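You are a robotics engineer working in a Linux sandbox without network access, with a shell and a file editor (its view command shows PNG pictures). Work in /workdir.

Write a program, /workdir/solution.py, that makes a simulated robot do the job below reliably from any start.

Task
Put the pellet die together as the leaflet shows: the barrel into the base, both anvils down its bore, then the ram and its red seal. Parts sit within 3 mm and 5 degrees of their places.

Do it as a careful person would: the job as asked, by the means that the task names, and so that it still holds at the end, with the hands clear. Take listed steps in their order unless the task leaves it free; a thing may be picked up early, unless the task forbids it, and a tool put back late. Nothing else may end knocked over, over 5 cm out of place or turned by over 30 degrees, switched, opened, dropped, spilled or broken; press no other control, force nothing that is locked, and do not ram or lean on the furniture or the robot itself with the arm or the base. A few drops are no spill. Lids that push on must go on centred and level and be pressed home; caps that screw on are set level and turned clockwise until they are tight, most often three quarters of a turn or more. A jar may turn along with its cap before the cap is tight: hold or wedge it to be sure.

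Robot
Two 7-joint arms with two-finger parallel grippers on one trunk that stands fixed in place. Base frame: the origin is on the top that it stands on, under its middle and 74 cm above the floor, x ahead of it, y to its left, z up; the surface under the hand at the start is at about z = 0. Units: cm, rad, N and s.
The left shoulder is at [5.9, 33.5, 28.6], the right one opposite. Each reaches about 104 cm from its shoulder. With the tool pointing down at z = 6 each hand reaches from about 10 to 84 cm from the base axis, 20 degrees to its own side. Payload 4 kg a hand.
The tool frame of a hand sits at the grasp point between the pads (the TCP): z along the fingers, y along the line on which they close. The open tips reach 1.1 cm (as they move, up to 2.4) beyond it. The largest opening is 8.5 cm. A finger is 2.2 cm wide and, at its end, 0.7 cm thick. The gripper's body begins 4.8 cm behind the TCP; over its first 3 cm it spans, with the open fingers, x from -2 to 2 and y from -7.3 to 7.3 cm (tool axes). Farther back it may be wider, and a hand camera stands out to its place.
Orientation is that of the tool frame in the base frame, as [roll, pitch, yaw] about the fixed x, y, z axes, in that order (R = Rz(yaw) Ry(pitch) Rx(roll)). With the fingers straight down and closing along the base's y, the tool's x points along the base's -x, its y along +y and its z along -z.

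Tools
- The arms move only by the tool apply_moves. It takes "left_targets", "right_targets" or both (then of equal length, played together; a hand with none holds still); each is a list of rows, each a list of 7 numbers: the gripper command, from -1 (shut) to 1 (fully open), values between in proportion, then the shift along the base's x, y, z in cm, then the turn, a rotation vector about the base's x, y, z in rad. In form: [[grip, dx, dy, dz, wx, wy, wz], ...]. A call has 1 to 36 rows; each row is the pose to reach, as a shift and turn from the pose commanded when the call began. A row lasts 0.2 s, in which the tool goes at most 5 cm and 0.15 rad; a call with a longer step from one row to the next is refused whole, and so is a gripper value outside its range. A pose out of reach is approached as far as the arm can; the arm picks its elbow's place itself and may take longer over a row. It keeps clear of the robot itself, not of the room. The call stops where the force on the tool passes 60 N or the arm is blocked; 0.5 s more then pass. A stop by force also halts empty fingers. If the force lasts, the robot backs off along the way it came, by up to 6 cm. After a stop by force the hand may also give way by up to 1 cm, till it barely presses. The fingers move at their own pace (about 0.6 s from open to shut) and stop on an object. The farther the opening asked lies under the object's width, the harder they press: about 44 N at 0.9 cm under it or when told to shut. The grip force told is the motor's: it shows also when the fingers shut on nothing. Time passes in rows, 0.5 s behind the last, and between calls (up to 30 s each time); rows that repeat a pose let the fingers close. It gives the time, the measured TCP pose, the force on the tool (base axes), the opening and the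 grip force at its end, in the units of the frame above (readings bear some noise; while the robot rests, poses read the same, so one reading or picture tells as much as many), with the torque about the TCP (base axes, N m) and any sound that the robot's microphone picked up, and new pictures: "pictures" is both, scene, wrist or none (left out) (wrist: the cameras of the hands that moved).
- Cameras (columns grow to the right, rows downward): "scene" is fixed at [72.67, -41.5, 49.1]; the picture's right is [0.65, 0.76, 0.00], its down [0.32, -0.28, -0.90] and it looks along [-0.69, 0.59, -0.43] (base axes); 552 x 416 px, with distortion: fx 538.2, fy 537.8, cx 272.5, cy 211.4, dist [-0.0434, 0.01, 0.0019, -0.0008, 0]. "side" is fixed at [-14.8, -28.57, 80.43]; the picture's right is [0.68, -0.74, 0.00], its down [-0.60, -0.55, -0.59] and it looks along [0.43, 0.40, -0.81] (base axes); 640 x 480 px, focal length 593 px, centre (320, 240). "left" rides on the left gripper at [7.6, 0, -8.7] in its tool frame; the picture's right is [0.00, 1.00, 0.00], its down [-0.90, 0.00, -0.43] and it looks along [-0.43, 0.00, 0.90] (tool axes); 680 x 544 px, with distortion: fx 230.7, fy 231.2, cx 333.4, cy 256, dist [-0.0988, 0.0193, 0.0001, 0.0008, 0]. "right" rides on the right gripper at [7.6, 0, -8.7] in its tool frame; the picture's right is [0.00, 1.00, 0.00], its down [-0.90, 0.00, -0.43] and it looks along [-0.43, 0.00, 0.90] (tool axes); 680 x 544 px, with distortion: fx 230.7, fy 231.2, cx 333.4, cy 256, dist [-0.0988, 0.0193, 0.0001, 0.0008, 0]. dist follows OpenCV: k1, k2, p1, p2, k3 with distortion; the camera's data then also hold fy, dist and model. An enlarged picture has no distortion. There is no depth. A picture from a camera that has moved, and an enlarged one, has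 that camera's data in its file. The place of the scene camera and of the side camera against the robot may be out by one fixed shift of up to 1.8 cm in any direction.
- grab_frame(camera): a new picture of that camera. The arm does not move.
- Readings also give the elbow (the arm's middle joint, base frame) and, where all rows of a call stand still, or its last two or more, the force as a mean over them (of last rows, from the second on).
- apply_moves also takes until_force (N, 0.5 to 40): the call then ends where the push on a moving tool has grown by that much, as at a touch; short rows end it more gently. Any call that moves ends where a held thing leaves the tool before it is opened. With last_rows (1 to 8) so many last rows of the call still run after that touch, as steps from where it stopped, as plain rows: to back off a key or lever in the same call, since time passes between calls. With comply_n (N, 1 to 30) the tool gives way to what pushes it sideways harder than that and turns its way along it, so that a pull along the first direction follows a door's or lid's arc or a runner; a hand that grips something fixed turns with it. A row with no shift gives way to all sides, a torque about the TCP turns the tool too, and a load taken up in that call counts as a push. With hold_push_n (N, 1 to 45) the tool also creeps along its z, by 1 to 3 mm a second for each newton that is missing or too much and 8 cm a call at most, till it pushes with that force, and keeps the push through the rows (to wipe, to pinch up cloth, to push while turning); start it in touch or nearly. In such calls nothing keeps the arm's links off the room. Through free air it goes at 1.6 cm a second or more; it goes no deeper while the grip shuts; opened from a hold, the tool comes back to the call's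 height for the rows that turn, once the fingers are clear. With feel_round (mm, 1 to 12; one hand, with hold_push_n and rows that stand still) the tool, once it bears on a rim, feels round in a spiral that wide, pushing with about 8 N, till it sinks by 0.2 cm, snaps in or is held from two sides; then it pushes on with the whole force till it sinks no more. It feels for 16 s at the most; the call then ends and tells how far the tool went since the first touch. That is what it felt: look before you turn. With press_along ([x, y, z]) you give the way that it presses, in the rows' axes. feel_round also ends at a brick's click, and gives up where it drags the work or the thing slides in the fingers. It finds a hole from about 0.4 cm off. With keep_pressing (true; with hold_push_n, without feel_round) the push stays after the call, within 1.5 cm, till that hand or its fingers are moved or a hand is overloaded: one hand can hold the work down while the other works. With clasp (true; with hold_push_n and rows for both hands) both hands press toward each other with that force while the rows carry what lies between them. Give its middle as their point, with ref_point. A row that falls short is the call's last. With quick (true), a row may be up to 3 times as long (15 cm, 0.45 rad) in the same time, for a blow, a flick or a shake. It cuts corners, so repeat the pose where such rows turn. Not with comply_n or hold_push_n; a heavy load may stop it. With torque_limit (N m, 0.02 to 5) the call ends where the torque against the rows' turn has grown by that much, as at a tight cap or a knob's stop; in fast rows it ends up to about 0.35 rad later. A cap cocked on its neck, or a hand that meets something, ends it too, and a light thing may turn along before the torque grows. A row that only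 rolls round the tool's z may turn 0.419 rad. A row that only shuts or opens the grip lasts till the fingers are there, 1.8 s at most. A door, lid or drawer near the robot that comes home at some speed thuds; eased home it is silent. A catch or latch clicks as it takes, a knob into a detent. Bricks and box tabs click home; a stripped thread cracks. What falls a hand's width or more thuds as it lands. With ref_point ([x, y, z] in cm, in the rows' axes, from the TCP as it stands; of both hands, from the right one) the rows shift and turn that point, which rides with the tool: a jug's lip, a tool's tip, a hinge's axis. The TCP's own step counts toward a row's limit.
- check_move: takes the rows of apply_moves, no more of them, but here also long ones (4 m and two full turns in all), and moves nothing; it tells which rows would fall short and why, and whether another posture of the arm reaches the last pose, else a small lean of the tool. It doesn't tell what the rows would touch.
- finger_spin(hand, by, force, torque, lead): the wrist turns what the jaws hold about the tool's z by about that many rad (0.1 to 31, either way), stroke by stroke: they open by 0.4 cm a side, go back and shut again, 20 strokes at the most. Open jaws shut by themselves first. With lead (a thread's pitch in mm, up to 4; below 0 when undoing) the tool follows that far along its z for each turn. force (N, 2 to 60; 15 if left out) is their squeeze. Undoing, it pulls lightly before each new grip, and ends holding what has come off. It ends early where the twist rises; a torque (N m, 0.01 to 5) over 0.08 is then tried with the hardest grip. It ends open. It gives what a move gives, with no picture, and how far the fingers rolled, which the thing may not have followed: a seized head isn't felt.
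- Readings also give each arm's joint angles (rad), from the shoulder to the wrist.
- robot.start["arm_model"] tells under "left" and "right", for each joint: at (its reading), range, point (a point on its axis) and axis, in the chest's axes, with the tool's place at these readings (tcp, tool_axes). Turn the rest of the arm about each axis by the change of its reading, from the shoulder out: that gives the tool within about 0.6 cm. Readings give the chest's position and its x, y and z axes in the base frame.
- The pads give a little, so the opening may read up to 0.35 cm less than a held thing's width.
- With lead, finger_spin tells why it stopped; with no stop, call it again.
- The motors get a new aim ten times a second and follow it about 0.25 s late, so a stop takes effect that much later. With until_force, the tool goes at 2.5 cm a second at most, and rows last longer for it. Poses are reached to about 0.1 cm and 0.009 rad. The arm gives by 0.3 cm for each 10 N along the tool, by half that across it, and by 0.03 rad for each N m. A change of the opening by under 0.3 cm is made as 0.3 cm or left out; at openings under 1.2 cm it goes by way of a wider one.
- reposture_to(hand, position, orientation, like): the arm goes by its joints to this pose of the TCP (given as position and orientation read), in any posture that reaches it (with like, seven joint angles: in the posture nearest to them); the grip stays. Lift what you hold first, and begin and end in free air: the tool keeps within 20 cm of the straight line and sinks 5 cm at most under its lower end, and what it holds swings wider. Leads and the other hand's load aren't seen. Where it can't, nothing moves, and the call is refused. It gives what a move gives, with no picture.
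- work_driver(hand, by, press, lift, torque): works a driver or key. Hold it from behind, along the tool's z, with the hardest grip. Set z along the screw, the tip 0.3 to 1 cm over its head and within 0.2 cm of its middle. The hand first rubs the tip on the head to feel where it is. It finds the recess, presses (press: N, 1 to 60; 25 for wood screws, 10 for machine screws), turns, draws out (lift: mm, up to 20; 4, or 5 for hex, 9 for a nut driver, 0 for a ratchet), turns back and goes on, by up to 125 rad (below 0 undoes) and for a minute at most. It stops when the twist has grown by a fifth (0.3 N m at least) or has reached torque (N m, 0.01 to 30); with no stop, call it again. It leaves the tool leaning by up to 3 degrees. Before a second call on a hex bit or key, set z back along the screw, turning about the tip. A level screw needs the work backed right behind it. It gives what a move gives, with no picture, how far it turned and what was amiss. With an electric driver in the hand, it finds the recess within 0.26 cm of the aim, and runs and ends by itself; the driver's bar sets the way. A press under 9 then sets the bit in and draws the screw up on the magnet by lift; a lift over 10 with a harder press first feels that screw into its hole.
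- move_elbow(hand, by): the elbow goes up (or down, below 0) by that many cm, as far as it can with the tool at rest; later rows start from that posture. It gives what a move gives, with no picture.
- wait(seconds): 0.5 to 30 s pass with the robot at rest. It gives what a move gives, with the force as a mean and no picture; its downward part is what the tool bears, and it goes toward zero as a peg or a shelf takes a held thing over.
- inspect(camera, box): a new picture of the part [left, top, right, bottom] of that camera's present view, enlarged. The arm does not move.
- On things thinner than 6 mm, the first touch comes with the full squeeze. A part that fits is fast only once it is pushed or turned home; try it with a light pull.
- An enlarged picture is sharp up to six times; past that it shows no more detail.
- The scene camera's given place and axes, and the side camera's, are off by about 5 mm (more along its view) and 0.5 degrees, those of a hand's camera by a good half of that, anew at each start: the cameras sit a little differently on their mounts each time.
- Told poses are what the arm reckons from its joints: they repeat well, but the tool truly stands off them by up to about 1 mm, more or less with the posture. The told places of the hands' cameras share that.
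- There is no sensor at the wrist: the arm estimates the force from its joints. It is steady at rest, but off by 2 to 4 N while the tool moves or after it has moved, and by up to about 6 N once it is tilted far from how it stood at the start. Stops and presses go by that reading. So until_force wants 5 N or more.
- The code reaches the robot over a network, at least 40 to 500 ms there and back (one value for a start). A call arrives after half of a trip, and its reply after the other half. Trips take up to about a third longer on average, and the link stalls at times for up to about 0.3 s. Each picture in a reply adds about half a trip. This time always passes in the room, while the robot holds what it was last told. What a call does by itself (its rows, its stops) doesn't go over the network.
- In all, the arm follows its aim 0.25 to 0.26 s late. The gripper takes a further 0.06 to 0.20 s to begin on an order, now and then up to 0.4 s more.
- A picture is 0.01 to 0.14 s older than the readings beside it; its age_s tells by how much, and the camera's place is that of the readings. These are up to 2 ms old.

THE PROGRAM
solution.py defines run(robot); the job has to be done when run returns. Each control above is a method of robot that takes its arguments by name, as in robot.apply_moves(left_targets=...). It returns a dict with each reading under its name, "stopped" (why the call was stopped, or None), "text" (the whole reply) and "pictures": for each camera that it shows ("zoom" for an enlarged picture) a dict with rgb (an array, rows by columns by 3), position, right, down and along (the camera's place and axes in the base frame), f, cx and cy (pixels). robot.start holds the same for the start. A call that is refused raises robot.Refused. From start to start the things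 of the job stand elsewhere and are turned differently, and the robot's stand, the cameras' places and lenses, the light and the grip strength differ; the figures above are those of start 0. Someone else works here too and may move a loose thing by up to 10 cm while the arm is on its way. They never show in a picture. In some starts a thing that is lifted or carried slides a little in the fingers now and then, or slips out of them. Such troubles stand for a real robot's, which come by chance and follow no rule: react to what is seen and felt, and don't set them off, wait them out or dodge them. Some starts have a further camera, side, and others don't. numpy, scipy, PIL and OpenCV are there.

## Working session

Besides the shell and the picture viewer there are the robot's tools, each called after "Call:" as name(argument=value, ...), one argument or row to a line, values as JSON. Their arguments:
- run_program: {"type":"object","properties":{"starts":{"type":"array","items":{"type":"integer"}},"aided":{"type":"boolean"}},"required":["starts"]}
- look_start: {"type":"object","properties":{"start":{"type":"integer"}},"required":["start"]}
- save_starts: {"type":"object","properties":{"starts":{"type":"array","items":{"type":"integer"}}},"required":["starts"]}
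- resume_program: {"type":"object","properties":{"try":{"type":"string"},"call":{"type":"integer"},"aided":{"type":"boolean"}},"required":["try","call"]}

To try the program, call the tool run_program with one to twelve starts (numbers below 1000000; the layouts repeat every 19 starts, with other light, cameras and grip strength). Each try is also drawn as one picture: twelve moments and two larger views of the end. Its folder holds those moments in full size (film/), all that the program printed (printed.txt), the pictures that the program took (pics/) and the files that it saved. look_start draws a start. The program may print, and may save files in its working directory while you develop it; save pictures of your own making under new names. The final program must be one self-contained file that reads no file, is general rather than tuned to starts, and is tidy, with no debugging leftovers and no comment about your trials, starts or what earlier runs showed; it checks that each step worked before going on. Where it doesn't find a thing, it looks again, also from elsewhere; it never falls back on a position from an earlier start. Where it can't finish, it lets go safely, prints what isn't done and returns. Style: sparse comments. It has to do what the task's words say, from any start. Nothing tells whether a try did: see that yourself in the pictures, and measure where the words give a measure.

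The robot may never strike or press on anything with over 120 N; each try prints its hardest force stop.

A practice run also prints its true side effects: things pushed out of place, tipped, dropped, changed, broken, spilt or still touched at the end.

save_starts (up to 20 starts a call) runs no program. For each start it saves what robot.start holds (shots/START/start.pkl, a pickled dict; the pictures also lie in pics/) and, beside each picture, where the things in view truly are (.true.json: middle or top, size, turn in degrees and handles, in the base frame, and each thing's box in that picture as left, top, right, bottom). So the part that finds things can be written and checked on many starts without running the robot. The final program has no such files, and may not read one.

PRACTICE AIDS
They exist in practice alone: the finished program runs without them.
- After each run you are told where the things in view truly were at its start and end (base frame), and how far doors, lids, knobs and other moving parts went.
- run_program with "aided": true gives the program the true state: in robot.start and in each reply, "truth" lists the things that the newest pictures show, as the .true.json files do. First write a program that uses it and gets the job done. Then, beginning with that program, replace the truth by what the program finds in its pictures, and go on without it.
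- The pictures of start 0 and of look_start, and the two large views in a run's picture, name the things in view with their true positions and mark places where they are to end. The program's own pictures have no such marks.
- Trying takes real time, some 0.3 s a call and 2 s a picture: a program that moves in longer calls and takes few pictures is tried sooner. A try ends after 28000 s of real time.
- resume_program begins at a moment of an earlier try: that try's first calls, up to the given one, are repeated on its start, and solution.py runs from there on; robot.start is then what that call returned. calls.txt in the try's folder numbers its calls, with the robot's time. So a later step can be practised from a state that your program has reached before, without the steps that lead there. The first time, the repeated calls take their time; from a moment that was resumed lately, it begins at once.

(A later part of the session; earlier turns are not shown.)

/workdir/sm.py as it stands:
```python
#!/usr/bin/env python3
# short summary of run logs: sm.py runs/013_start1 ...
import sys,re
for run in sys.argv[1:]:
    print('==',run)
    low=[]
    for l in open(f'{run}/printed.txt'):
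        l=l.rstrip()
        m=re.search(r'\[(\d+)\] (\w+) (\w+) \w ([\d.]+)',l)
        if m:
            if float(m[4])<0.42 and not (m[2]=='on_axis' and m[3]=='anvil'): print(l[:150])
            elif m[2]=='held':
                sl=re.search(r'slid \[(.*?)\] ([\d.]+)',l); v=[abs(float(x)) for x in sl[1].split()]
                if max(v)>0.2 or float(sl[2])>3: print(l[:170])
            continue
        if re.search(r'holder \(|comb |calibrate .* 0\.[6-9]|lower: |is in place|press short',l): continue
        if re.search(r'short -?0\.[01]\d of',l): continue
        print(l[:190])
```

Call:
run_program(
  starts=[1,2,3,4],
  aided=true,
)

```text
start 1: the program ran to its end; ended at 347 s after 202 calls; force stops 0; side effects: none; picture: runs/013_start1/film.png
truly, at the start (base frame, cm): die base middle [15.8, 13.9, 1.2], turned -26.0 degrees; die barrel middle [12.8, -6.6, 2.8], turned 93.0 degrees; die anvil middle [21.3, -10.1, 1.3], turned -32.0 degrees; die anvil middle [9.6, -24.2, 0.5], turned -73.0 degrees; die ram middle [18.9, -17.7, 3.7], turned -89.0 degrees; ram seal middle [21.4, -4.9, 1.3], turned 57.0 degrees; pellet die leaflet middle [40.1, 11.8, 13.3], turned -91.0 degrees; lens wipe box middle [59.0, -36.0, 3.5], turned -97.0 degrees; die parts holder middle [16.3, -11.8, 1.2], turned -89.0 degrees
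truly, at the end (base frame, cm): die base middle [15.8, 13.9, 1.2], turned -26.0 degrees; die barrel middle [15.3, 13.0, 3.6], turned 94.0 degrees; die ram middle [15.3, 13.0, 6.5], turned -91.0 degrees; ram seal middle [15.3, 13.0, 6.1], turned 56.0 degrees
 0.0 78px/cm slid [0.01 0.   0.01] 0.1  ERR [-0.    0.16 -0.03] t0
157  272s   lower: stopped in row 24 (left hand): the force on the tool changed by as much as was asked; the commanded pose now lies on the row's line, as far along as the tool got [-0.2  0.3  2.8]
158  272s    [41] held ram l 0.64 [15.46 13.15  6.49] tilt 0.0 77px/cm slid [0.01 0.   0.02] 0.2  ERR [ 0.06  0.15 -0.01] t0
158  272s   short -0.02 of entry 2.00
161  276s    [42] examine base l 0.62 [15.45 13.19  1.21] tilt 0.0 55px/cm  ERR [0.09 0.19 0.01] t0
162  276s    [43] on_axis ram l 0.79 [15.47 13.2   6.48] tilt 0.3 62px/cm  ERR [ 0.07  0.2  -0.02] t0
162  276s The ram is in place.
163  276s   pick seal with left cost 1.8 tilt 0.15 lean 0.15 twist 0.6 at [21.4 -4.8  1.3]
167  286s    holder (16.4,-11.6,-89) 0.72 leaflet (40.3,11.9,-91) 6.0
168  286s    [44] examine seal l 0.78 [21.43 -4.67  1.32] tilt 0.0 80px/cm  ERR [0.03 0.13 0.02] t0
170  290s    [45] examine seal l 0.73 [21.48 -4.69  1.33] tilt 0.0 102px/cm  ERR [0.08 0.11 0.03] t0
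172  294s   STOPPED stopped in row 2 (left hand): the held thing left the tool; the commanded pose is now the measured one
174  296s    [46] held seal l 0.50 [21.49 -4.68  4.39] tilt 0.0 107px/cm slid [ 0.    0.   -0.05] 0.0  ERR [0.09 0.12 0.09] t0
178  301s    [47] examine base l 0.64 [15.44 13.17  1.19] tilt 0.0 51px/cm  ERR [ 0.08  0.17 -0.01] t0
179  301s    [48] held seal l 0.49 [15.46 13.21 11.47] tilt 0.0 107px/cm slid [-0.02  0.   -0.02] 0.1  ERR [0.06 0.11 0.07] t0
181  306s   lower: None [0.  0.4 3.5]
182  306s    [49] held seal l 0.50 [15.33 13.15  9.74] tilt 0.3 107px/cm slid [-0.06 -0.    0.03] 0.4  ERR [ 0.03  0.15 -0.06] t0
182  306s   short 0.05 of entry 0.21
185  310s    [50] examine base l 0.62 [15.43 13.19  1.21] tilt 0.0 52px/cm  ERR [0.07 0.19 0.01] t0
186  310s    [51] on_axis seal l 0.82 [15.38 13.14  9.85] tilt 0.4 77px/cm  ERR [0.08 0.14 0.05] t0
191  318s    [52] examine base l 0.60 [15.47 13.15  1.22] tilt 0.0 51px/cm  ERR [0.11 0.15 0.02] t0
194  330s   press short 0.62 [ 0.4  1.4 23.6] None
195  332s   press short -0.04 [-0.4  1.8 29.6] None
197  335s   STOPPED stopped in row 4 (left hand): the held thing left the tool; the commanded pose is now the measured one
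199  337s    [53] examine base l 0.58 [15.41 13.24  1.17] tilt 0.1 51px/cm  ERR [ 0.05  0.24 -0.03] t0
200  337s    [54] on_axis seal l 0.78 [15.4  13.21  6.14] tilt 0.3 72px/cm  ERR [0.1  0.21 0.04] t0
200  337s The seal is in place.
202  347s real 496 s, cpu 50 s

start 2: the program ran to its end; ended at 376 s after 234 calls; force stops 0; side effects: none; picture: runs/013_start2/film.png
truly, at the start (base frame, cm): die base middle [18.5, 20.0, 1.2], turned 66.0 degrees; die barrel middle [26.1, -2.9, 2.8], turned 180.0 degrees; die anvil middle [22.0, -14.8, 0.5], turned -9.0 degrees; die anvil middle [6.4, -12.6, 0.5], turned -84.0 degrees; die ram middle [23.5, -6.8, 3.7], turned -90.0 degrees; ram seal middle [13.2, -5.1, 0.5], turned -99.0 degrees; pellet die leaflet middle [47.5, 20.1, 13.3], turned -93.0 degrees; lens wipe box middle [64.0, -31.0, 3.5], turned -97.0 degrees; die parts holder middle [21.0, -0.7, 1.2], turned -90.0 degrees
truly, at the end (base frame, cm): die base middle [18.5, 20.0, 1.2], turned 66.0 degrees; die barrel middle [19.4, 19.6, 3.6], turned -166.0 degrees; die anvil middle [19.4, 19.6, 2.1], turned 15.0 degrees; die anvil middle [19.4, 19.6, 3.1], turned -20.0 degrees; die ram middle [19.4, 19.6, 6.5], turned -76.0 degrees; ram seal middle [19.4, 19.6, 6.1], turned -101.0 degrees
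42] on_axis ram r 0.80 [19.48 19.6   6.52] tilt 0.3 62px/cm  ERR [ 0.08 -0.    0.02] t0
178  284s The ram is in place.
182  289s    holder (21.1,-0.7,-90) 0.82 leaflet (47.3,20.1,-93) 6.0
182  289s     comb seal [13.2 -5.1  1. ] 0.73 fallen False
183  289s    [43] examine seal r 0.54 [13.14 -5.12  0.98] tilt 23.9 43px/cm  ERR [-0.06 -0.02  0.48] t0
184  289s   pick seal with right cost 2.7 tilt 0.56 lean 0.15 twist -0.8 at [13.1 -5.1  1. ]
188  300s    holder (21.1,-0.7,-90) 0.69 leaflet (47.3,20.1,-93) 6.0
189  300s    [44] examine seal r 0.19 [14.09 -4.73  0.94] tilt 20.9 80px/cm  ERR [0.89 0.37 0.44] t0
189  300s Trying the seal again: it isn't where it was.
193  308s    holder (21.1,-0.7,-90) 0.78 leaflet (47.3,20.1,-93) 6.0
193  308s     comb seal [13.3 -5.1  0.5] 0.70 fallen False
194  308s    [45] examine seal r 0.84 [13.18 -5.05  0.5 ] tilt 0.0 45px/cm  ERR [-0.02  0.05 -0.  ] t0
195  308s   pick seal with right cost 2.7 tilt 0.30 lean 0.30 twist 2.1 at [13.2 -5.   0.5]
198  320s    holder (21.1,-0.7,-90) 0.47 leaflet (47.3,20.1,-93) 6.0
199  320s    [46] examine seal r 0.83 [13.19 -5.07  0.52] tilt 0.0 74px/cm  ERR [-0.01  0.03  0.02] t0
201  322s    [47] examine seal r 0.73 [13.2  -5.07  0.54] tilt 0.0 93px/cm  ERR [-0.    0.03  0.04] t0
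205  327s    [48] held seal r 0.62 [13.17 -5.08  3.48] tilt 0.8 98px/cm slid [ 0.01 -0.   -0.02] 0.5  ERR [ 0.07  0.02 -0.02] t0
209  332s    [49] examine base r 0.65 [19.47 19.61  1.21] tilt 0.0 51px/cm  ERR [0.05 0.02 0.01] t0
210  332s    [50] held seal r 0.58 [19.54 19.57 11.52] tilt 0.8 98px/cm slid [-0.01 -0.   -0.01] 0.3  ERR [0.04 0.07 0.02] t0
212  335s   lower: None [0.2 0.1 0.2]
213  335s    [51] held seal r 0.57 [19.5  19.64  9.7 ] tilt 0.7 98px/cm slid [-0.02 -0.   -0.02] 0.3  ERR [ 0.1   0.04 -0.1 ] t1
213  335s   short -0.01 of entry 0.19
216  339s    [52] examine base r 0.62 [19.46 19.59  1.22] tilt 0.0 49px/cm  ERR [0.05 0.   0.02] t0
217  339s    [53] on_axis seal r 0.78 [19.4  19.62  9.8 ] tilt 0.4 71px/cm  ERR [-0.    0.02 -0.  ] t1
222  345s    [54] examine base r 0.69 [19.45 19.6   1.22] tilt 0.0 51px/cm  ERR [0.03 0.01 0.02] t0
225  356s   press short 0.55 [ 2.7 -0.7 14.1] None
226  357s   press short -0.02 [ 1.1 -1.2 14.5] None
229  361s    [55] examine base r 0.69 [19.47 19.59  1.22] tilt 0.0 52px/cm  ERR [ 0.06 -0.    0.02] t0
230  361s    [56] on_axis seal r 0.71 [19.45 19.63  6.18] tilt 0.4 67px/cm  ERR [0.05 0.03 0.08] t1
230  361s The seal is in place.
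234  376s real 547 s, cpu 77 s

start 3: the program ran to its end; ended at 260 s after 172 calls; force stops 0; side effects: none; picture: runs/013_start3/film.png
truly, at the start (base frame, cm): die base middle [24.4, 15.1, 1.2], turned -145.0 degrees; die barrel middle [18.0, -7.7, 2.8], turned -89.0 degrees; die anvil middle [19.8, -3.2, 1.3], turned -125.0 degrees; die anvil middle [14.6, -17.5, 1.3], turned -139.0 degrees; die ram middle [22.8, -18.0, 3.7], turned -99.0 degrees; ram seal middle [15.7, -1.9, 1.0], turned -50.0 degrees; pellet die leaflet middle [48.1, 11.8, 13.3], turned -101.0 degrees; die parts holder middle [21.2, -11.7, 1.2], turned -99.0 degrees; lens wipe box middle [64.0, -36.0, 3.5], turned -97.0 degrees
truly, at the end (base frame, cm): die base middle [24.4, 15.1, 1.2], turned -145.0 degrees; die barrel middle [23.9, 15.9, 3.6], turned -86.0 degrees; die anvil middle [23.9, 15.9, 2.1], turned -133.0 degrees; die anvil middle [23.8, 15.9, 3.1], turned -103.0 degrees; die ram middle [23.9, 15.9, 6.5], turned -68.0 degrees; ram seal middle [23.9, 15.9, 6.1], turned 28.0 degrees
0.0 55px/cm  ERR [ 0.17 -0.09 -0.  ] t0
125  179s    [36] held ram l 0.55 [23.96 15.82 10.03] tilt 0.3 78px/cm slid [0.   0.   0.01] 0.2  ERR [ 0.16 -0.08  0.03] t1
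127  186s   lower: stopped in row 24 (left hand): the force on the tool changed by as much as was asked; the commanded pose now lies on the row's line, as far along as the tool got [0.8 0.5 3.8]
128  186s    [37] held ram l 0.55 [24.04 15.8   6.51] tilt 0.0 78px/cm slid [ 0.01 -0.    0.02] 0.1  ERR [0.14 0.   0.01] t0
128  186s   short 0.01 of entry 2.00
131  190s    [38] examine base l 0.55 [24.01 15.83  1.2 ] tilt 0.0 55px/cm  ERR [ 0.18 -0.09 -0.  ] t0
132  190s    [39] on_axis ram l 0.71 [24.01 15.82  6.51] tilt 0.3 62px/cm  ERR [ 0.11 -0.08  0.01] t0
132  190s The ram is in place.
133  190s   pick seal with left cost 4.1 tilt 0.22 lean 0.60 twist -2.2 at [15.6 -1.9  1. ]
138  204s    holder (21.4,-11.7,-99) 0.62 leaflet (48.1,11.4,-101) 6.0
139  204s    [40] examine seal l 0.79 [15.76 -1.94  0.97] tilt 22.2 77px/cm  ERR [ 0.06 -0.04  0.07] t22
141  207s    [41] examine seal l 0.62 [15.79 -1.94  0.97] tilt 21.8 97px/cm  ERR [ 0.09 -0.04  0.07] t22
143  210s   STOPPED stopped in row 2 (left hand): the held thing left the tool; the commanded pose is now the measured one
145  212s    [42] held seal l 0.44 [15.85 -1.97  3.88] tilt 23.2 101px/cm slid [ 0.02 -0.   -0.15] 1.6  ERR [ 0.15 -0.07 -0.12] t22
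149  219s    [43] examine base l 0.62 [23.91 15.89  1.21] tilt 0.0 51px/cm  ERR [ 0.09 -0.03  0.01] t0
150  219s    [44] held seal l 0.60 [24.   15.75 11.52] tilt 0.5 101px/cm slid [ 0.   -0.    0.01] 0.0  ERR [ 0.1   0.05 -0.08] t2
152  223s   lower: None [-1.  -0.5  1.2]
153  223s    [45] held seal l 0.67 [23.92 15.91  9.69] tilt 0.3 101px/cm slid [0. 0. 0.] 0.1  ERR [ 0.12  0.01 -0.11] t2
153  223s   short -0.02 of entry 0.19
156  226s    [46] examine base l 0.57 [23.9  15.91  1.19] tilt 0.0 50px/cm  ERR [ 0.08 -0.01 -0.01] t0
157  226s    [47] on_axis seal l 0.81 [23.87 15.88  9.7 ] tilt 0.6 73px/cm  ERR [ 0.07 -0.02  0.  ] t1
162  234s    [48] examine base l 0.59 [23.94 15.79  1.21] tilt 0.0 51px/cm  ERR [ 0.12 -0.13  0.01] t0
164  244s   press short 0.18 [-0.3  1.2 18.3] None
165  245s   press short -0.02 [-0.7  3.3 26. ] None
168  249s    [49] examine base l 0.61 [23.95 15.81  1.23] tilt 0.0 51px/cm  ERR [ 0.13 -0.11  0.03] t0
169  249s    [50] on_axis seal l 0.73 [23.96 15.8   6.16] tilt 0.6 69px/cm  ERR [ 0.06 -0.1   0.06] t1
169  249s The seal is in place.
172  260s real 390 s, cpu 37 s

start 4: the program ran to its end; ended at 324 s after 197 calls; force stops 0; side effects: none; picture: runs/013_start4/film.png
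truly, at the start (base frame, cm): die base middle [19.6, 10.6, 1.2], turned 64.0 degrees; die barrel middle [12.6, -7.9, 2.5], turned -146.0 degrees; die anvil middle [23.0, -17.0, 1.3], turned 12.0 degrees; die anvil middle [8.9, -24.7, 0.5], turned 120.0 degrees; die ram middle [22.5, -21.5, 3.7], turned -90.0 degrees; ram seal middle [21.2, -26.5, 0.5], turned 22.0 degrees; pellet die leaflet middle [46.2, 7.3, 13.3], turned -76.0 degrees; lens wipe box middle [64.0, -41.0, 3.5], turned -97.0 degrees; die parts holder middle [20.0, -15.5, 1.2], turned -90.0 degrees
truly, at the end (base frame, cm): die base middle [19.6, 10.6, 1.2], turned 64.0 degrees; die barrel middle [20.5, 10.1, 3.6], turned -117.0 degrees; die anvil middle [20.5, 10.1, 2.1], turned 16.0 degrees; die anvil middle [20.5, 10.1, 3.1], turned 99.0 degrees; die ram middle [20.5, 10.1, 6.5], turned -74.0 degrees; ram seal middle [20.5, 10.0, 6.1], turned 37.0 degrees
 0.02] 0.1  ERR [ 0.13 -0.11  0.03] t0
147  243s   lower: stopped in row 24 (left hand): the force on the tool changed by as much as was asked; the commanded pose now lies on the row's line, as far along as the tool got [1.1 2.7 1.8]
148  243s    [37] held ram l 0.55 [20.64 10.05  6.55] tilt 0.3 78px/cm slid [ 0.01 -0.    0.01] 0.0  ERR [ 0.14 -0.05  0.05] t0
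148  243s   short 0.01 of entry 2.00
151  247s    [38] examine base l 0.66 [20.61 10.05  1.24] tilt 0.0 55px/cm  ERR [ 0.11 -0.11  0.04] t0
152  247s    [39] on_axis ram l 0.71 [20.63 10.03  6.53] tilt 0.4 62px/cm  ERR [ 0.13 -0.07  0.03] t0
152  247s The ram is in place.
157  258s    holder (20.0,-15.6,-90) 0.64 leaflet (46.2,7.5,-76) 6.0
157  258s     comb seal [ 21.1 -26.6   0.5] 0.79 fallen False
158  258s    [40] examine seal l 0.87 [ 21.14 -26.57   0.5 ] tilt 0.0 46px/cm  ERR [-0.06 -0.07  0.  ] t0
159  258s   pick seal with left cost 1.6 tilt 0.00 lean 0.00 twist -0.2 at [ 21.1 -26.6   0.5]
163  268s    holder (20.2,-15.6,-91) 0.46 leaflet (46.2,7.5,-76) 6.0
164  268s    [41] examine seal l 0.84 [ 21.19 -26.58   0.53] tilt 0.0 77px/cm  ERR [-0.01 -0.08  0.03] t0
166  271s    [42] examine seal l 0.69 [ 21.18 -26.57   0.56] tilt 0.0 96px/cm  ERR [-0.02 -0.07  0.06] t0
170  276s    [43] held seal l 0.55 [ 21.2  -26.58   3.56] tilt 0.0 103px/cm slid [-0.02  0.   -0.01] 0.3  ERR [ 0.   -0.08  0.06] t0
174  282s    [44] examine base l 0.53 [20.5  10.03  1.19] tilt 0.0 51px/cm  ERR [ 0.   -0.13 -0.01] t0
175  282s    [45] held seal l 0.57 [20.53 10.05 11.46] tilt 0.0 102px/cm slid [-0.01 -0.   -0.02] 0.1  ERR [ 0.03 -0.05  0.06] t0
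177  286s   lower: None [1.3 0.9 0.6]
178  286s    [46] held seal l 0.63 [20.55 10.07  9.76] tilt 0.5 102px/cm slid [-0.03 -0.   -0.  ] 0.4  ERR [ 0.05 -0.03 -0.04] t0
178  286s   short 0.07 of entry 0.21
181  290s    [47] examine base l 0.58 [20.5  10.05  1.21] tilt 0.0 51px/cm  ERR [-0.   -0.11  0.01] t0
182  290s    [48] on_axis seal l 0.80 [20.55 10.04  9.83] tilt 0.3 73px/cm  ERR [ 0.05 -0.06  0.03] t0
186  296s    [49] examine base l 0.57 [20.51 10.02  1.2 ] tilt 0.0 51px/cm  ERR [ 0.01 -0.14  0.  ] t0
189  307s   press short 0.37 [-1.9  2.4 17.3] None
190  309s   press short -0.04 [-1.1  3.1 23.5] None
193  313s    [50] examine base l 0.51 [20.52  9.98  1.2 ] tilt 0.0 51px/cm  ERR [ 0.02 -0.18 -0.  ] t0
194  313s    [51] on_axis seal l 0.70 [20.54  9.94  6.17] tilt 0.3 68px/cm  ERR [ 0.04 -0.06  0.07] t1
194  313s The seal is in place.
197  324s real 477 s, cpu 60 s
```

```bash
cd /workdir && python3 sm.py runs/013_start{1,2,3,4}
```

```text
== runs/013_start1
  0    0s    holder None 0.00 leaflet None 0.0
  0    0s    holder None 0.00 leaflet None 0.0
  0    0s    holder None 0.00 leaflet (40.4,11.5,-91) 5.0
  0    0s    holder None 0.00 leaflet (40.4,11.5,-91) 5.0
  5    7s    holder None 0.00 leaflet (40.4,11.5,-91) 5.0
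 37   63s   pick barrel with right cost 0.7 tilt 0.15 lean 0.15 twist 0.4 at [12.4 -6.3  2.4]
 42   76s    [7] examine barrel r 0.27 [12.7  -6.39  3.05] tilt 7.0 77px/cm  ERR [-0.1   0.21  0.25] t0
 42   76s Trying the barrel again: it isn't where it was.
 48   83s   pick barrel with right cost 0.2 tilt 0.00 lean 0.00 twist 0.3 at [12.9 -6.5  2.8]
 72  120s   pick anvil with right cost 1.8 tilt 0.00 lean 0.00 twist 0.3 at [ 21.2 -10.1   1.3]
100  168s   pick anvil with left cost 4.6 tilt 0.45 lean 0.45 twist 2.4 at [  9.6 -24.2   0.5]
106  184s    [26] examine anvil l 0.02 [  9.52 -24.12   0.5 ] tilt 0.0 101px/cm  ERR [-6.38  7.08 -0.  ] t0
106  184s Trying the anvil again: it isn't where it was.
114  198s   pick anvil with left cost 2.9 tilt 0.30 lean 0.30 twist 1.5 at [ 16.1 -31.    0.5]
140  240s   pick ram with left cost 0.5 tilt 0.15 lean 0.15 twist 0.7 at [ 18.9 -17.7   3.7]
163  276s   pick seal with left cost 1.8 tilt 0.15 lean 0.15 twist 0.6 at [21.4 -4.8  1.3]
172  294s   STOPPED stopped in row 2 (left hand): the held thing left the tool; the commanded pose is now the measured one
197  335s   STOPPED stopped in row 4 (left hand): the held thing left the tool; the commanded pose is now the measured one
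202  347s real 496 s, cpu 50 s
== runs/013_start2
 44   75s   pick barrel with right cost 0.3 tilt 0.11 lean 0.00 twist 0.2 at [26.4 -2.9  2.2]
 50   99s    [6] examine barrel r 0.38 [26.29 -2.76  3.  ] tilt 4.6 77px/cm  ERR [0.19 0.14 0.2 ] t0
 70  122s   pick anvil with right cost 1.9 tilt 0.15 lean 0.15 twist 0.2 at [ 22.  -14.8   0.5]
 95  152s   pick anvil with right cost 2.8 tilt 0.15 lean 0.15 twist 2.2 at [13.3 -5.   0.5]
100  160s    [22] examine anvil r 0.23 [13.2  -5.05  0.5 ] tilt 0.0 74px/cm  ERR [6.8  7.55 0.  ] t0
100  160s Trying the anvil again: it isn't where it was.
108  170s   pick anvil with right cost 2.8 tilt 0.30 lean 0.30 twist -0.5 at [  6.5 -12.6   0.5]
114  180s    [25] examine anvil r 0.05 [  6.64 -13.95   0.5 ] tilt 0.0 92px/cm  ERR [ 8.14 -5.85  0.  ] t0
114  180s Trying the anvil again: it isn't where it was.
124  198s   check: left hand would fall short: row 22, 23, 24, 25, 26 (row 22: the arm would meet the robot's body; short by 10.2 cm and 0.244 rad; another posture of the arm reaches the las
124  198s   no route
125  198s   check: left hand would fall short: row 21, 22, 23, 24, 25, 26 (row 21: the arm would meet the robot's body; short by 4.9 cm and 0.087 rad; another posture of the arm reaches the 
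125  198s   no route
125  198s   no route
125  198s   no route
126  198s   check: right hand would fall short: row 22, 23, 24, 25, 26 (row 22: the arm would meet the robot's body; short by 8.6 cm and 0.122 rad; another posture of the arm reaches the las
126  198s   no route
127  198s   pick anvil with left cost 3.1 tilt 0.30 lean 0.30 twist 0.1 at [-1.5 -8.1  0.5]
148  236s    [32] held anvil l 0.45 [19.08 19.65  5.52] tilt 1.9 99px/cm slid [-0.23 -0.   -0.17] 1.6  ERR [-0.32  0.15 -0.08] t1
155  250s   pick ram with right cost 0.5 tilt 0.00 lean 0.00 twist 0.1 at [23.5 -6.7  3.7]
184  289s   pick seal with right cost 2.7 tilt 0.56 lean 0.15 twist -0.8 at [13.1 -5.1  1. ]
189  300s    [44] examine seal r 0.19 [14.09 -4.73  0.94] tilt 20.9 80px/cm  ERR [0.89 0.37 0.44] t0
189  300s Trying the seal again: it isn't where it was.
195  308s   pick seal with right cost 2.7 tilt 0.30 lean 0.30 twist 2.1 at [13.2 -5.   0.5]
234  376s real 547 s, cpu 77 s
== runs/013_start3
  0    0s    holder None 0.00 leaflet None 0.0
  0    0s    holder None 0.00 leaflet (47.9,11.7,-101) 5.0
 25   28s   pick barrel with right cost 0.3 tilt 0.17 lean 0.00 twist 1.7 at [17.6 -7.4  2.3]
 36   54s    [9] held barrel r 0.81 [17.95 -7.73  4.16] tilt 0.8 73px/cm slid [ 0.01 -0.   -1.69] 0.4  ERR [-0.05 -0.03  0.06] t0
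 49   71s Trying the anvil again: no grip reaches it.
 56   78s   pick anvil with right cost 1.5 tilt 0.00 lean 0.00 twist 1.5 at [19.7 -3.2  1.3]
 85  125s   pick anvil with left cost 2.4 tilt 0.00 lean 0.00 twist 0.1 at [ 14.5 -17.5   1.3]
110  159s   pick ram with left cost 0.1 tilt 0.00 lean 0.00 twist -0.1 at [ 22.7 -18.    3.7]
133  190s   pick seal with left cost 4.1 tilt 0.22 lean 0.60 twist -2.2 at [15.6 -1.9  1. ]
143  210s   STOPPED stopped in row 2 (left hand): the held thing left the tool; the commanded pose is now the measured one
172  260s real 390 s, cpu 37 s
== runs/013_start4
 23   32s    [5] examine anvil l 0.40 [ 21.22 -26.46   0.5 ] tilt 0.0 37px/cm  ERR [-1.78 -9.46 -0.8 ] t0
 43   75s   pick barrel with left cost 0.8 tilt 0.15 lean 0.15 twist 1.3 at [12.6 -7.8  2.5]
 69  125s   pick anvil with left cost 1.6 tilt 0.00 lean 0.00 twist -0.1 at [ 23.1 -17.    1.3]
 94  157s   pick anvil with left cost 2.0 tilt 0.00 lean 0.00 twist -0.3 at [ 21.2 -26.5   0.5]
 98  165s    [22] examine anvil l 0.23 [ 21.21 -26.91   0.5 ] tilt 0.0 77px/cm  ERR [12.31 -2.21 -0.  ] t0
 98  165s Trying the anvil again: it isn't where it was.
105  171s   pick anvil with left cost 4.4 tilt 0.45 lean 0.45 twist 2.4 at [  8.8 -24.7   0.5]
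130  212s   pick ram with left cost 0.0 tilt 0.00 lean 0.00 twist 1.3 at [ 22.5 -21.5   3.7]
159  258s   pick seal with left cost 1.6 tilt 0.00 lean 0.00 twist -0.2 at [ 21.1 -26.6   0.5]
197  324s real 477 s, cpu 60 s
```

Call:
run_program(
  starts=[5,6,7,12,17],
  aided=true,
)

```text
start 5: the program ran to its end; ended at 488 s after 249 calls; force stops 0; side effects: none; picture: runs/014_start5/film.png
truly, at the start (base frame, cm): die base middle [17.7, 22.4, 1.2], turned -133.0 degrees; die barrel middle [26.7, -8.2, 2.8], turned 133.0 degrees; die anvil middle [18.9, -11.0, 1.3], turned 38.0 degrees; die anvil middle [8.1, -17.1, 0.5], turned -170.0 degrees; die ram middle [22.1, -15.0, 3.7], turned -100.0 degrees; ram seal middle [23.5, 4.9, 0.5], turned 63.0 degrees; label tape roll middle [64.0, 69.0, 1.0], turned -90.0 degrees; pellet die leaflet middle [43.8, 25.7, 13.3], turned -83.0 degrees; die parts holder middle [20.7, -8.7, 1.2], turned -100.0 degrees
truly, at the end (base frame, cm): die base middle [17.7, 22.4, 1.2], turned -133.0 degrees; die barrel middle [17.0, 23.0, 3.6], turned 117.0 degrees; die anvil middle [16.9, 23.0, 2.1], turned 109.0 degrees; die anvil middle [8.1, -17.1, 0.5], turned -170.0 degrees; die ram middle [22.1, -15.0, 3.7], turned -100.0 degrees; ram seal middle [23.5, 4.9, 0.5], turned 63.0 degrees; pellet die leaflet middle [43.8, 25.7, 13.3], turned -83.0 degrees
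8 [18.22  0.39  1.45] tilt 89.7 46px/cm  ERR [10.12 17.49  0.95] t0
217  407s   no route
217  407s   no route
217  407s Trying the anvil again: no grip reaches it.
220  421s    holder (20.6,-8.6,-100) 0.74 leaflet (44.0,26.0,-83) 6.0
221  421s     comb anvil [15.1 -8.7  1.3] 0.37 fallen False
222  421s    [61] examine anvil r 0.24 [15.27 -7.64  0.5 ] tilt 0.0 42px/cm  ERR [7.17 9.46 0.  ] t0
222  421s     comb anvil [15.6 -5.7  0.5] 0.36 fallen False
223  421s    [62] examine anvil r 0.27 [15.64 -5.71  0.5 ] tilt 0.0 43px/cm  ERR [ 7.54 11.39  0.  ] t0
224  421s     comb anvil [15.5 -6.3  0.5] 0.36 fallen False
225  421s    [63] examine anvil r 0.28 [15.64 -5.72  0.5 ] tilt 0.0 43px/cm  ERR [ 7.54 11.38  0.  ] t0
225  421s     comb anvil [15.9 -4.3  1.3] 0.36 fallen False
226  421s    [64] examine anvil r 0.24 [15.59 -5.73  0.5 ] tilt 0.0 43px/cm  ERR [ 7.49 11.37  0.  ] t0
226  421s     comb anvil [22.   0.8  1.5] 0.45 fallen True
227  421s    [65] examine anvil r 0.48 [22.2   0.64  1.46] tilt 89.6 46px/cm  ERR [14.1  17.74  0.96] t0
227  421s   no route
227  421s   no route
227  421s Trying the anvil again: no grip reaches it.
230  434s    holder (20.6,-8.6,-100) 0.75 leaflet (44.0,26.0,-83) 6.0
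231  434s     comb anvil [15.1 -9.   0.5] 0.38 fallen False
232  434s    [66] examine anvil r 0.29 [15.15 -8.9   0.5 ] tilt 0.0 41px/cm  ERR [ 7.05  8.2  -0.  ] t0
232  434s     comb anvil [15.9 -4.4  0.5] 0.36 fallen False
233  434s    [67] examine anvil r 0.27 [15.59 -6.32  0.5 ] tilt 0.0 42px/cm  ERR [ 7.49 10.78  0.  ] t0
234  434s     comb anvil [15.6 -5.7  0.5] 0.37 fallen False
235  434s    [68] examine anvil r 0.27 [15.58 -6.32  0.5 ] tilt 0.0 42px/cm  ERR [ 7.48 10.78  0.  ] t0
235  434s     comb anvil [15.9 -4.4  0.5] 0.36 fallen False
236  434s    [69] examine anvil r 0.26 [15.67 -5.75  0.5 ] tilt 0.0 42px/cm  ERR [ 7.57 11.35  0.  ] t0
236  434s     comb anvil [24.1  0.4  1.5] 0.35 fallen True
237  434s    [70] examine anvil r 0.39 [25.92  0.03  1.45] tilt 89.3 46px/cm  ERR [  9.02 -22.97  -0.65] t180
237  434s   no route
241  456s   pick anvil with left cost 8.5 tilt 0.88 lean 0.70 twist -1.4 at [25.9  0.   1.5]
245  472s    holder (20.7,-8.7,-100) 0.79 leaflet (44.0,26.0,-83) 6.0
246  472s    [71] examine anvil l 0.20 [27.32 -0.78  1.46] tilt 88.0 73px/cm  ERR [19.22 16.32  0.96] t0
246  472s Trying the anvil again: it isn't where it was.
246  472s Stopped, as too many attempts failed. Not in place: anvil, ram, seal.
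249  488s real 625 s, cpu 101 s

start 6: the program ran to its end; ended at 456 s after 266 calls; force stops 0; side effects: none; picture: runs/014_start6/film.png
truly, at the start (base frame, cm): die base middle [10.2, 8.5, 1.2], turned -83.0 degrees; die barrel middle [13.9, -6.2, 2.8], turned -137.0 degrees; die anvil middle [11.4, -11.7, 1.3], turned 15.0 degrees; die anvil middle [5.5, -20.8, 0.5], turned -49.0 degrees; die ram middle [18.8, -15.5, 3.7], turned -91.0 degrees; ram seal middle [21.2, -9.9, 1.3], turned -18.0 degrees; pellet die leaflet middle [45.5, 13.5, 13.3], turned -94.0 degrees; lens wipe box middle [59.0, -36.0, 3.5], turned -97.0 degrees; die parts holder middle [16.4, -9.5, 1.2], turned -91.0 degrees
truly, at the end (base frame, cm): die base middle [10.2, 8.5, 1.2], turned -83.0 degrees; die barrel middle [9.2, 8.4, 3.6], turned -152.0 degrees; die anvil middle [9.2, 8.4, 3.1], turned 15.0 degrees; die ram middle [9.2, 8.4, 6.5], turned -91.0 degrees; ram seal middle [9.2, 8.3, 6.1], turned -32.0 degrees
 t0
215  363s    [59] held ram l 0.60 [ 9.27  8.32 10.11] tilt 1.1 78px/cm slid [-0.    0.01  0.01] 0.3  ERR [ 0.07 -0.08  0.01] t1
217  372s   lower: stopped in row 24 (left hand): the force on the tool changed by as much as was asked; the commanded pose now lies on the row's line, as far along as the tool got [0.2 0.5 1.6]
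218  372s    [60] held ram l 0.56 [9.27 8.27 6.47] tilt 0.0 78px/cm slid [ 0.01 -0.    0.02] 0.1  ERR [ 0.07 -0.13 -0.03] t0
218  372s   short -0.05 of entry 2.00
221  376s    [61] examine base l 0.58 [9.28 8.3  1.2 ] tilt 0.0 55px/cm  ERR [ 0.07 -0.08  0.  ] t0
222  376s    [62] on_axis ram l 0.67 [9.29 8.3  6.44] tilt 0.2 62px/cm  ERR [ 0.09 -0.1  -0.06] t0
222  376s The ram is in place.
226  383s    holder (16.5,-9.6,-91) 0.68 leaflet (46.0,13.5,-95) 6.0
227  383s     comb seal [21.3 -9.9  1.3] 0.67 fallen False
228  383s    [63] examine seal l 0.72 [21.29 -9.96  1.3 ] tilt 0.0 45px/cm  ERR [ 0.09 -0.16 -0.  ] t0
229  383s   pick seal with left cost 1.3 tilt 0.00 lean 0.00 twist -0.3 at [ 21.3 -10.    1.3]
233  396s    holder (16.5,-9.6,-91) 0.76 leaflet (46.0,13.5,-95) 6.0
234  396s    [64] examine seal l 0.82 [21.25 -9.95  1.3 ] tilt 0.0 78px/cm  ERR [ 0.05 -0.15 -0.  ] t0
236  400s    [65] examine seal l 0.79 [21.25 -9.95  1.3 ] tilt 0.0 98px/cm  ERR [ 0.05 -0.15  0.  ] t0
240  405s    [66] held seal l 0.74 [21.26 -9.96  4.35] tilt 0.6 103px/cm slid [-0.06 -0.    0.01] 0.5  ERR [ 0.06 -0.16  0.05] t0
244  411s    [67] examine base l 0.59 [9.25 8.31 1.16] tilt 0.0 51px/cm  ERR [ 0.04 -0.07 -0.04] t0
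245  411s    [68] held seal l 0.72 [ 9.32  8.39 11.4 ] tilt 0.9 103px/cm slid [-0.02 -0.   -0.03] 0.2  ERR [ 0.02 -0.11  0.  ] t0
247  416s   lower: None [ 0.  -1.5  0.6]
248  416s    [69] held seal l 0.74 [9.21 8.25 9.74] tilt 0.3 103px/cm slid [-0.01 -0.    0.04] 0.1  ERR [ 0.01 -0.05 -0.06] t0
248  416s   short 0.07 of entry 0.24
251  420s    [70] examine base l 0.56 [9.23 8.31 1.18] tilt 0.0 52px/cm  ERR [ 0.02 -0.07 -0.02] t0
252  420s    [71] on_axis seal l 0.75 [9.22 8.25 9.67] tilt 0.4 73px/cm  ERR [ 0.02 -0.05 -0.13] t0
257  428s    [72] examine base l 0.60 [9.23 8.32 1.17] tilt 0.0 51px/cm  ERR [ 0.02 -0.06 -0.03] t0
259  439s   press short 0.08 [-0.5 -1.1 11.6] None
262  444s    [73] examine base l 0.54 [9.21 8.26 1.19] tilt 0.0 51px/cm  ERR [ 0.01 -0.11 -0.01] t0
263  444s    [74] on_axis seal l 0.74 [9.22 8.25 6.06] tilt 0.4 67px/cm  ERR [ 0.02 -0.05 -0.04] t1
263  444s The seal is in place.
266  456s real 654 s, cpu 96 s

start 7: the program ran to its end; ended at 395 s after 258 calls; force stops 0; side effects: none; picture: runs/014_start7/film.png
truly, at the start (base frame, cm): die base middle [14.0, 20.9, 1.2], turned -21.0 degrees; die barrel middle [11.4, 4.8, 2.5], turned -78.0 degrees; die anvil middle [9.9, -0.8, 1.3], turned 134.0 degrees; die anvil middle [10.3, -8.7, 1.3], turned 178.0 degrees; die ram middle [17.5, -11.5, 3.7], turned -90.0 degrees; ram seal middle [17.1, -16.2, 0.5], turned -148.0 degrees; pellet die leaflet middle [37.3, 21.0, 13.3], turned -76.0 degrees; die parts holder middle [15.0, -5.5, 1.2], turned -90.0 degrees; label tape roll middle [59.0, 69.0, 1.0], turned -90.0 degrees
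truly, at the end (base frame, cm): die base middle [14.0, 20.9, 1.2], turned -21.0 degrees; die barrel middle [13.7, 19.9, 3.6], turned -78.0 degrees; die anvil middle [13.7, 19.9, 2.1], turned 145.0 degrees; die anvil middle [13.7, 19.9, 3.1], turned -168.0 degrees; die ram middle [13.6, 19.9, 6.5], turned -94.0 degrees; ram seal middle [13.8, 20.0, 9.7], turned 137.0 degrees
n't home.
182  248s    holder (15.1,-5.5,-90) 0.63 leaflet (37.4,21.5,-76) 6.0
188  262s    holder (15.0,-5.4,-90) 0.68 leaflet (37.4,21.5,-76) 6.0
194  278s    holder (15.0,-5.4,-90) 0.00 leaflet (37.4,21.5,-76) 6.0
194  278s     comb seal [17.8 22.   1.2] 0.46 fallen False
195  278s    [53] examine seal r 0.26 [17.79 21.95  1.16] tilt 35.5 44px/cm  ERR [ 3.99  1.95 -8.54] t8
196  278s     comb seal [18.3 22.5  1.2] 0.25 fallen False
197  278s    [54] examine seal r 0.21 [18.02 21.94  1.15] tilt 34.3 43px/cm  ERR [ 4.22  1.94 -8.55] t8
198  278s     comb seal [18.3 22.6  1.2] 0.26 fallen False
199  278s    [55] examine seal r 0.22 [18.02 21.94  1.14] tilt 34.1 43px/cm  ERR [ 4.22  1.94 -8.56] t8
200  278s     comb seal [18.8 21.9  1.3] 0.35 fallen True
201  278s    [56] examine seal r 0.28 [18.36 21.66  1.31] tilt 88.3 43px/cm  ERR [ 4.56  1.66 -8.39] t8
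201  278s     comb seal [18.1 22.4  1.3] 0.28 fallen True
202  278s    [57] examine seal r 0.21 [18.1  22.23  1.31] tilt 88.7 44px/cm  ERR [ 4.3   2.23 -8.39] t8
202  278s     comb seal [18.4 21.7  1.3] 0.30 fallen True
203  278s    [58] examine seal r 0.22 [18.48 21.63  1.3 ] tilt 89.9 44px/cm  ERR [ 4.68  1.63 -8.4 ] t8
207  298s    holder (15.1,-5.5,-91) 0.63 leaflet (37.4,21.5,-76) 6.0
212  313s    holder (15.2,-5.5,-90) 0.66 leaflet (37.4,21.5,-76) 6.0
217  326s    holder (15.2,-5.5,-90) 0.62 leaflet (37.4,21.5,-76) 6.0
227  354s    holder (15.0,-5.5,-90) 0.72 leaflet (37.4,21.5,-76) 6.0
233  367s    holder (15.0,-5.5,-90) 0.00 leaflet (37.4,21.5,-76) 6.0
238  372s    holder (15.0,-5.5,-90) 0.00 leaflet (37.4,21.5,-76) 6.0
245  382s    holder (15.0,-5.5,-90) 0.00 leaflet (37.4,21.5,-76) 6.0
248  382s   no route
248  382s   no route
248  382s   no route
248  382s   no route
250  386s Trying the seal again: the left arm stopped short: out of reach.
250  386s   no route
250  386s   no route
250  386s   no route
252  388s Trying the seal again: the left arm stopped short: out of reach.
252  388s   no route
252  388s   no route
252  388s   no route
254  390s Trying the seal again: the left arm stopped short: out of reach.
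254  390s   no route
254  390s   no route
256  393s Trying the seal again: the left arm stopped short: out of reach.
256  393s   no route
257  394s Trying the seal again: the left arm stopped short: out of reach.
257  394s Stopped, as too many attempts failed. Not in place: seal.
258  395s The hands aren't parked: the left arm stopped short: out of reach.
258  395s real 580 s, cpu 104 s

start 12: the program ran to its end; ended at 267 s after 183 calls; force stops 0; side effects: none; picture: runs/014_start12/film.png
truly, at the start (base frame, cm): die base middle [6.3, -9.1, 1.2], turned 40.0 degrees; die barrel middle [7.8, 10.6, 2.5], turned 10.0 degrees; die anvil middle [23.0, 13.3, 1.3], turned 111.0 degrees; die anvil middle [28.1, 3.8, 0.5], turned -19.0 degrees; die ram middle [18.7, 13.7, 3.7], turned 42.0 degrees; ram seal middle [14.5, -0.5, 1.3], turned -115.0 degrees
truly, at the end (base frame, cm): 
132  185s    [37] examine base r 0.58 [ 6.82 -9.84  1.19] tilt 0.0 55px/cm  ERR [-0.12  0.03 -0.01] t0
133  185s    [38] on_axis ram r 0.70 [ 6.81 -9.83  6.44] tilt 0.2 62px/cm  ERR [-0.09 -0.03 -0.06] t0
133  185s The ram is in place.
134  185s   pick seal with right cost 2.1 tilt 0.15 lean 0.15 twist -0.7 at [14.4 -0.5  1.3]
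138  193s    holder (15.9,7.8,42) 0.60 leaflet (-21.1,9.2,39) 5.0
139  193s    [39] examine seal r 0.82 [14.43 -0.52  1.28] tilt 0.0 78px/cm  ERR [-0.07 -0.02 -0.02] t0
141  196s    [40] examine seal r 0.80 [14.44 -0.53  1.27] tilt 0.0 98px/cm  ERR [-0.06 -0.03 -0.03] t0
145  200s    [41] held seal r 0.65 [13.77 -0.87  3.57] tilt 5.1 97px/cm slid [-0.76 -0.01 -0.75] 5.5  ERR [-0.63 -0.37 -0.73] t0
150  208s    [42] examine base r 0.56 [ 6.83 -9.85  1.19] tilt 0.0 51px/cm  ERR [-0.11  0.02 -0.01] t0
151  208s    [43] held seal r 0.58 [ 6.89 -9.83 11.46] tilt 0.0 97px/cm slid [-0. -0. -0.] 0.1  ERR [-0.51 -0.43 -0.84] t5
153  211s   lower: None [0.  1.3 0. ]
154  211s    [44] held seal r 0.55 [ 6.83 -9.86  9.74] tilt 0.4 97px/cm slid [-0.   -0.   -0.01] 0.0  ERR [-0.47 -0.46 -0.86] t5
154  211s   short 0.05 of entry 0.21
157  215s    [45] examine base r 0.62 [ 6.84 -9.81  1.2 ] tilt 0.0 51px/cm  ERR [-0.1   0.06 -0.  ] t0
158  215s    [46] on_axis seal r 0.09 [ 6.83 -9.8   6.84] tilt 0.0 62px/cm  ERR [-1.87 -9.    6.34] t180
158  215s Trying the seal again: it isn't home.
162  220s    holder (15.9,7.8,42) 0.00 leaflet (-21.1,9.2,39) 5.0
162  220s     comb seal [ 8.7 -0.7  0.5] 0.69 fallen False
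163  220s    [47] examine seal r 0.72 [ 8.69 -0.73  0.5 ] tilt 0.0 46px/cm  ERR [-0.01  0.07  0.  ] t180
164  220s   pick seal with right cost 10.3 tilt 0.60 lean 0.60 twist 2.5 at [ 8.7 -0.7  0.5]
169  238s    holder (15.9,7.8,42) 0.31 leaflet (-21.1,9.2,39) 5.0
170  238s    [48] examine seal r 0.69 [ 8.66 -0.8   0.49] tilt 0.0 76px/cm  ERR [-0.04 -0.   -0.01] t180
172  241s    [49] examine seal r 0.59 [ 8.69 -0.81  0.5 ] tilt 0.0 93px/cm  ERR [-0.01 -0.01  0.  ] t180
176  245s    [50] held seal r 0.59 [ 8.68 -0.79  3.43] tilt 0.0 100px/cm slid [ 0.04  0.   -0.04] 0.1  ERR [-0.02  0.01 -0.07] t180
176  245s   no route
176  245s   no route
176  245s   no route
176  245s   no route
176  245s   no route
176  245s   no route
176  245s   no route
176  245s   no route
176  245s Stopped, as the seal can't be set down. Not in place: seal.
176  245s   no route
176  245s   no route
176  245s   no route
176  245s   no route
183  267s real 377 s, cpu 33 s

start 17: the program ran to its end; ended at 254 s after 214 calls; force stops 0; side effects: none; picture: runs/014_start17/film.png
truly, at the start (base frame, cm): die base middle [17.0, 24.4, 1.2], turned 67.0 degrees; die barrel middle [12.4, 5.3, 2.4], turned 84.0 degrees; die anvil middle [20.5, -13.4, 1.3], turned 93.0 degrees; die anvil middle [4.2, -10.1, 0.5], turned 147.0 degrees; die ram middle [17.5, -11.6, 3.7], turned -90.0 degrees; ram seal middle [18.2, 1.3, 1.3], turned 89.0 degrees; pellet die leaflet middle [38.7, 7.4, 13.3], turned -85.0 degrees; lens wipe box middle [59.0, -31.0, 3.5], turned -97.0 degrees; label tape roll middle [59.0, 69.0, 1.0], turned -90.0 degrees; die parts holder middle [15.0, -5.6, 1.2], turned -90.0 degrees
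truly, at the end (base frame, cm): die base middle [17.0, 24.4, 1.2], turned 67.0 degrees; die barrel middle [17.9, 24.1, 3.6], turned 99.0 degrees; die anvil middle [17.9, 24.1, 2.1], turned 122.0 degrees; die anvil middle [4.2, -10.1, 0.5], turned 147.0 degrees; die ram middle [17.5, -11.6, 3.7], turned -90.0 degrees; ram seal middle [18.2, 1.3, 1.3], turned 89.0 degrees
.   0.5] 0.38 fallen False
189  222s    [62] examine anvil r 0.27 [ 9.71 -4.07  0.5 ] tilt 0.0 42px/cm  ERR [ 5.51  6.03 -0.  ] t0
189  222s     comb anvil [21.4  1.3  1.5] 0.37 fallen True
190  222s    [63] examine anvil r 0.35 [21.41  1.21  1.45] tilt 89.2 47px/cm  ERR [17.21 11.31  0.95] t0
190  222s Trying the anvil again: no grip reaches it.
193  230s    holder (15.1,-5.5,-90) 0.58 leaflet (38.9,7.3,-85) 6.0
194  230s     comb anvil [ 9.7 -6.6  0.5] 0.37 fallen False
195  230s    [64] examine anvil r 0.26 [ 9.73 -6.65  0.5 ] tilt 0.0 41px/cm  ERR [ 5.53  3.45 -0.  ] t0
195  230s     comb anvil [ 9.7 -3.4  0.5] 0.37 fallen False
196  230s    [65] examine anvil r 0.26 [ 9.72 -3.47  0.5 ] tilt 0.0 42px/cm  ERR [ 5.52  6.63 -0.  ] t0
197  230s     comb anvil [ 9.7 -5.8  0.5] 0.43 fallen False
198  230s    [66] examine anvil r 0.25 [ 9.73 -6.79  0.5 ] tilt 0.0 41px/cm  ERR [5.53 3.31 0.  ] t0
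198  230s     comb anvil [ 9.7 -3.4  0.5] 0.40 fallen False
199  230s    [67] examine anvil r 0.26 [ 9.72 -3.45  0.5 ] tilt 0.0 42px/cm  ERR [ 5.52  6.65 -0.  ] t0
199  230s     comb anvil [20.4  1.4  1.5] 0.46 fallen True
200  230s    [68] examine anvil r 0.29 [20.5   0.69  0.66] tilt 88.8 45px/cm  ERR [16.3  10.79  0.16] t0
200  230s     comb anvil [20.4 -2.9  1.5] 0.45 fallen True
201  230s    [69] examine anvil r 0.38 [21.44 -2.84  1.46] tilt 88.2 45px/cm  ERR [17.24  7.26  0.96] t0
201  230s Trying the anvil again: no grip reaches it.
204  239s    holder (15.1,-5.6,-90) 0.62 leaflet (38.9,7.3,-85) 6.0
205  239s     comb anvil [ 9.7 -6.7  0.5] 0.39 fallen False
206  239s    [70] examine anvil r 0.27 [ 9.74 -6.66  0.5 ] tilt 0.0 42px/cm  ERR [ 5.54  3.44 -0.  ] t0
206  239s     comb anvil [ 9.7 -3.5  0.5] 0.39 fallen False
207  239s    [71] examine anvil r 0.26 [ 9.72 -3.46  0.5 ] tilt 0.0 43px/cm  ERR [ 5.52  6.64 -0.  ] t0
208  239s     comb anvil [10.  -3.4  1.3] 0.33 fallen False
209  239s    [72] examine anvil r 0.21 [10.   -3.46  1.3 ] tilt 0.0 44px/cm  ERR [5.8  6.64 0.8 ] t0
209  239s     comb anvil [10.  -2.2  1.3] 0.33 fallen False
210  239s    [73] examine anvil r 0.21 [10.02 -2.17  1.3 ] tilt 0.0 44px/cm  ERR [5.82 7.93 0.8 ] t0
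210  239s     comb anvil [21.5 -4.2  1.5] 0.35 fallen True
211  239s    [74] examine anvil r 0.38 [20.53 -5.6   1.45] tilt 89.4 45px/cm  ERR [16.33  4.5   0.95] t0
211  239s Trying the anvil again: no grip reaches it.
211  239s Stopped, as too many attempts failed. Not in place: anvil, ram, seal.
214  254s real 438 s, cpu 110 s
```

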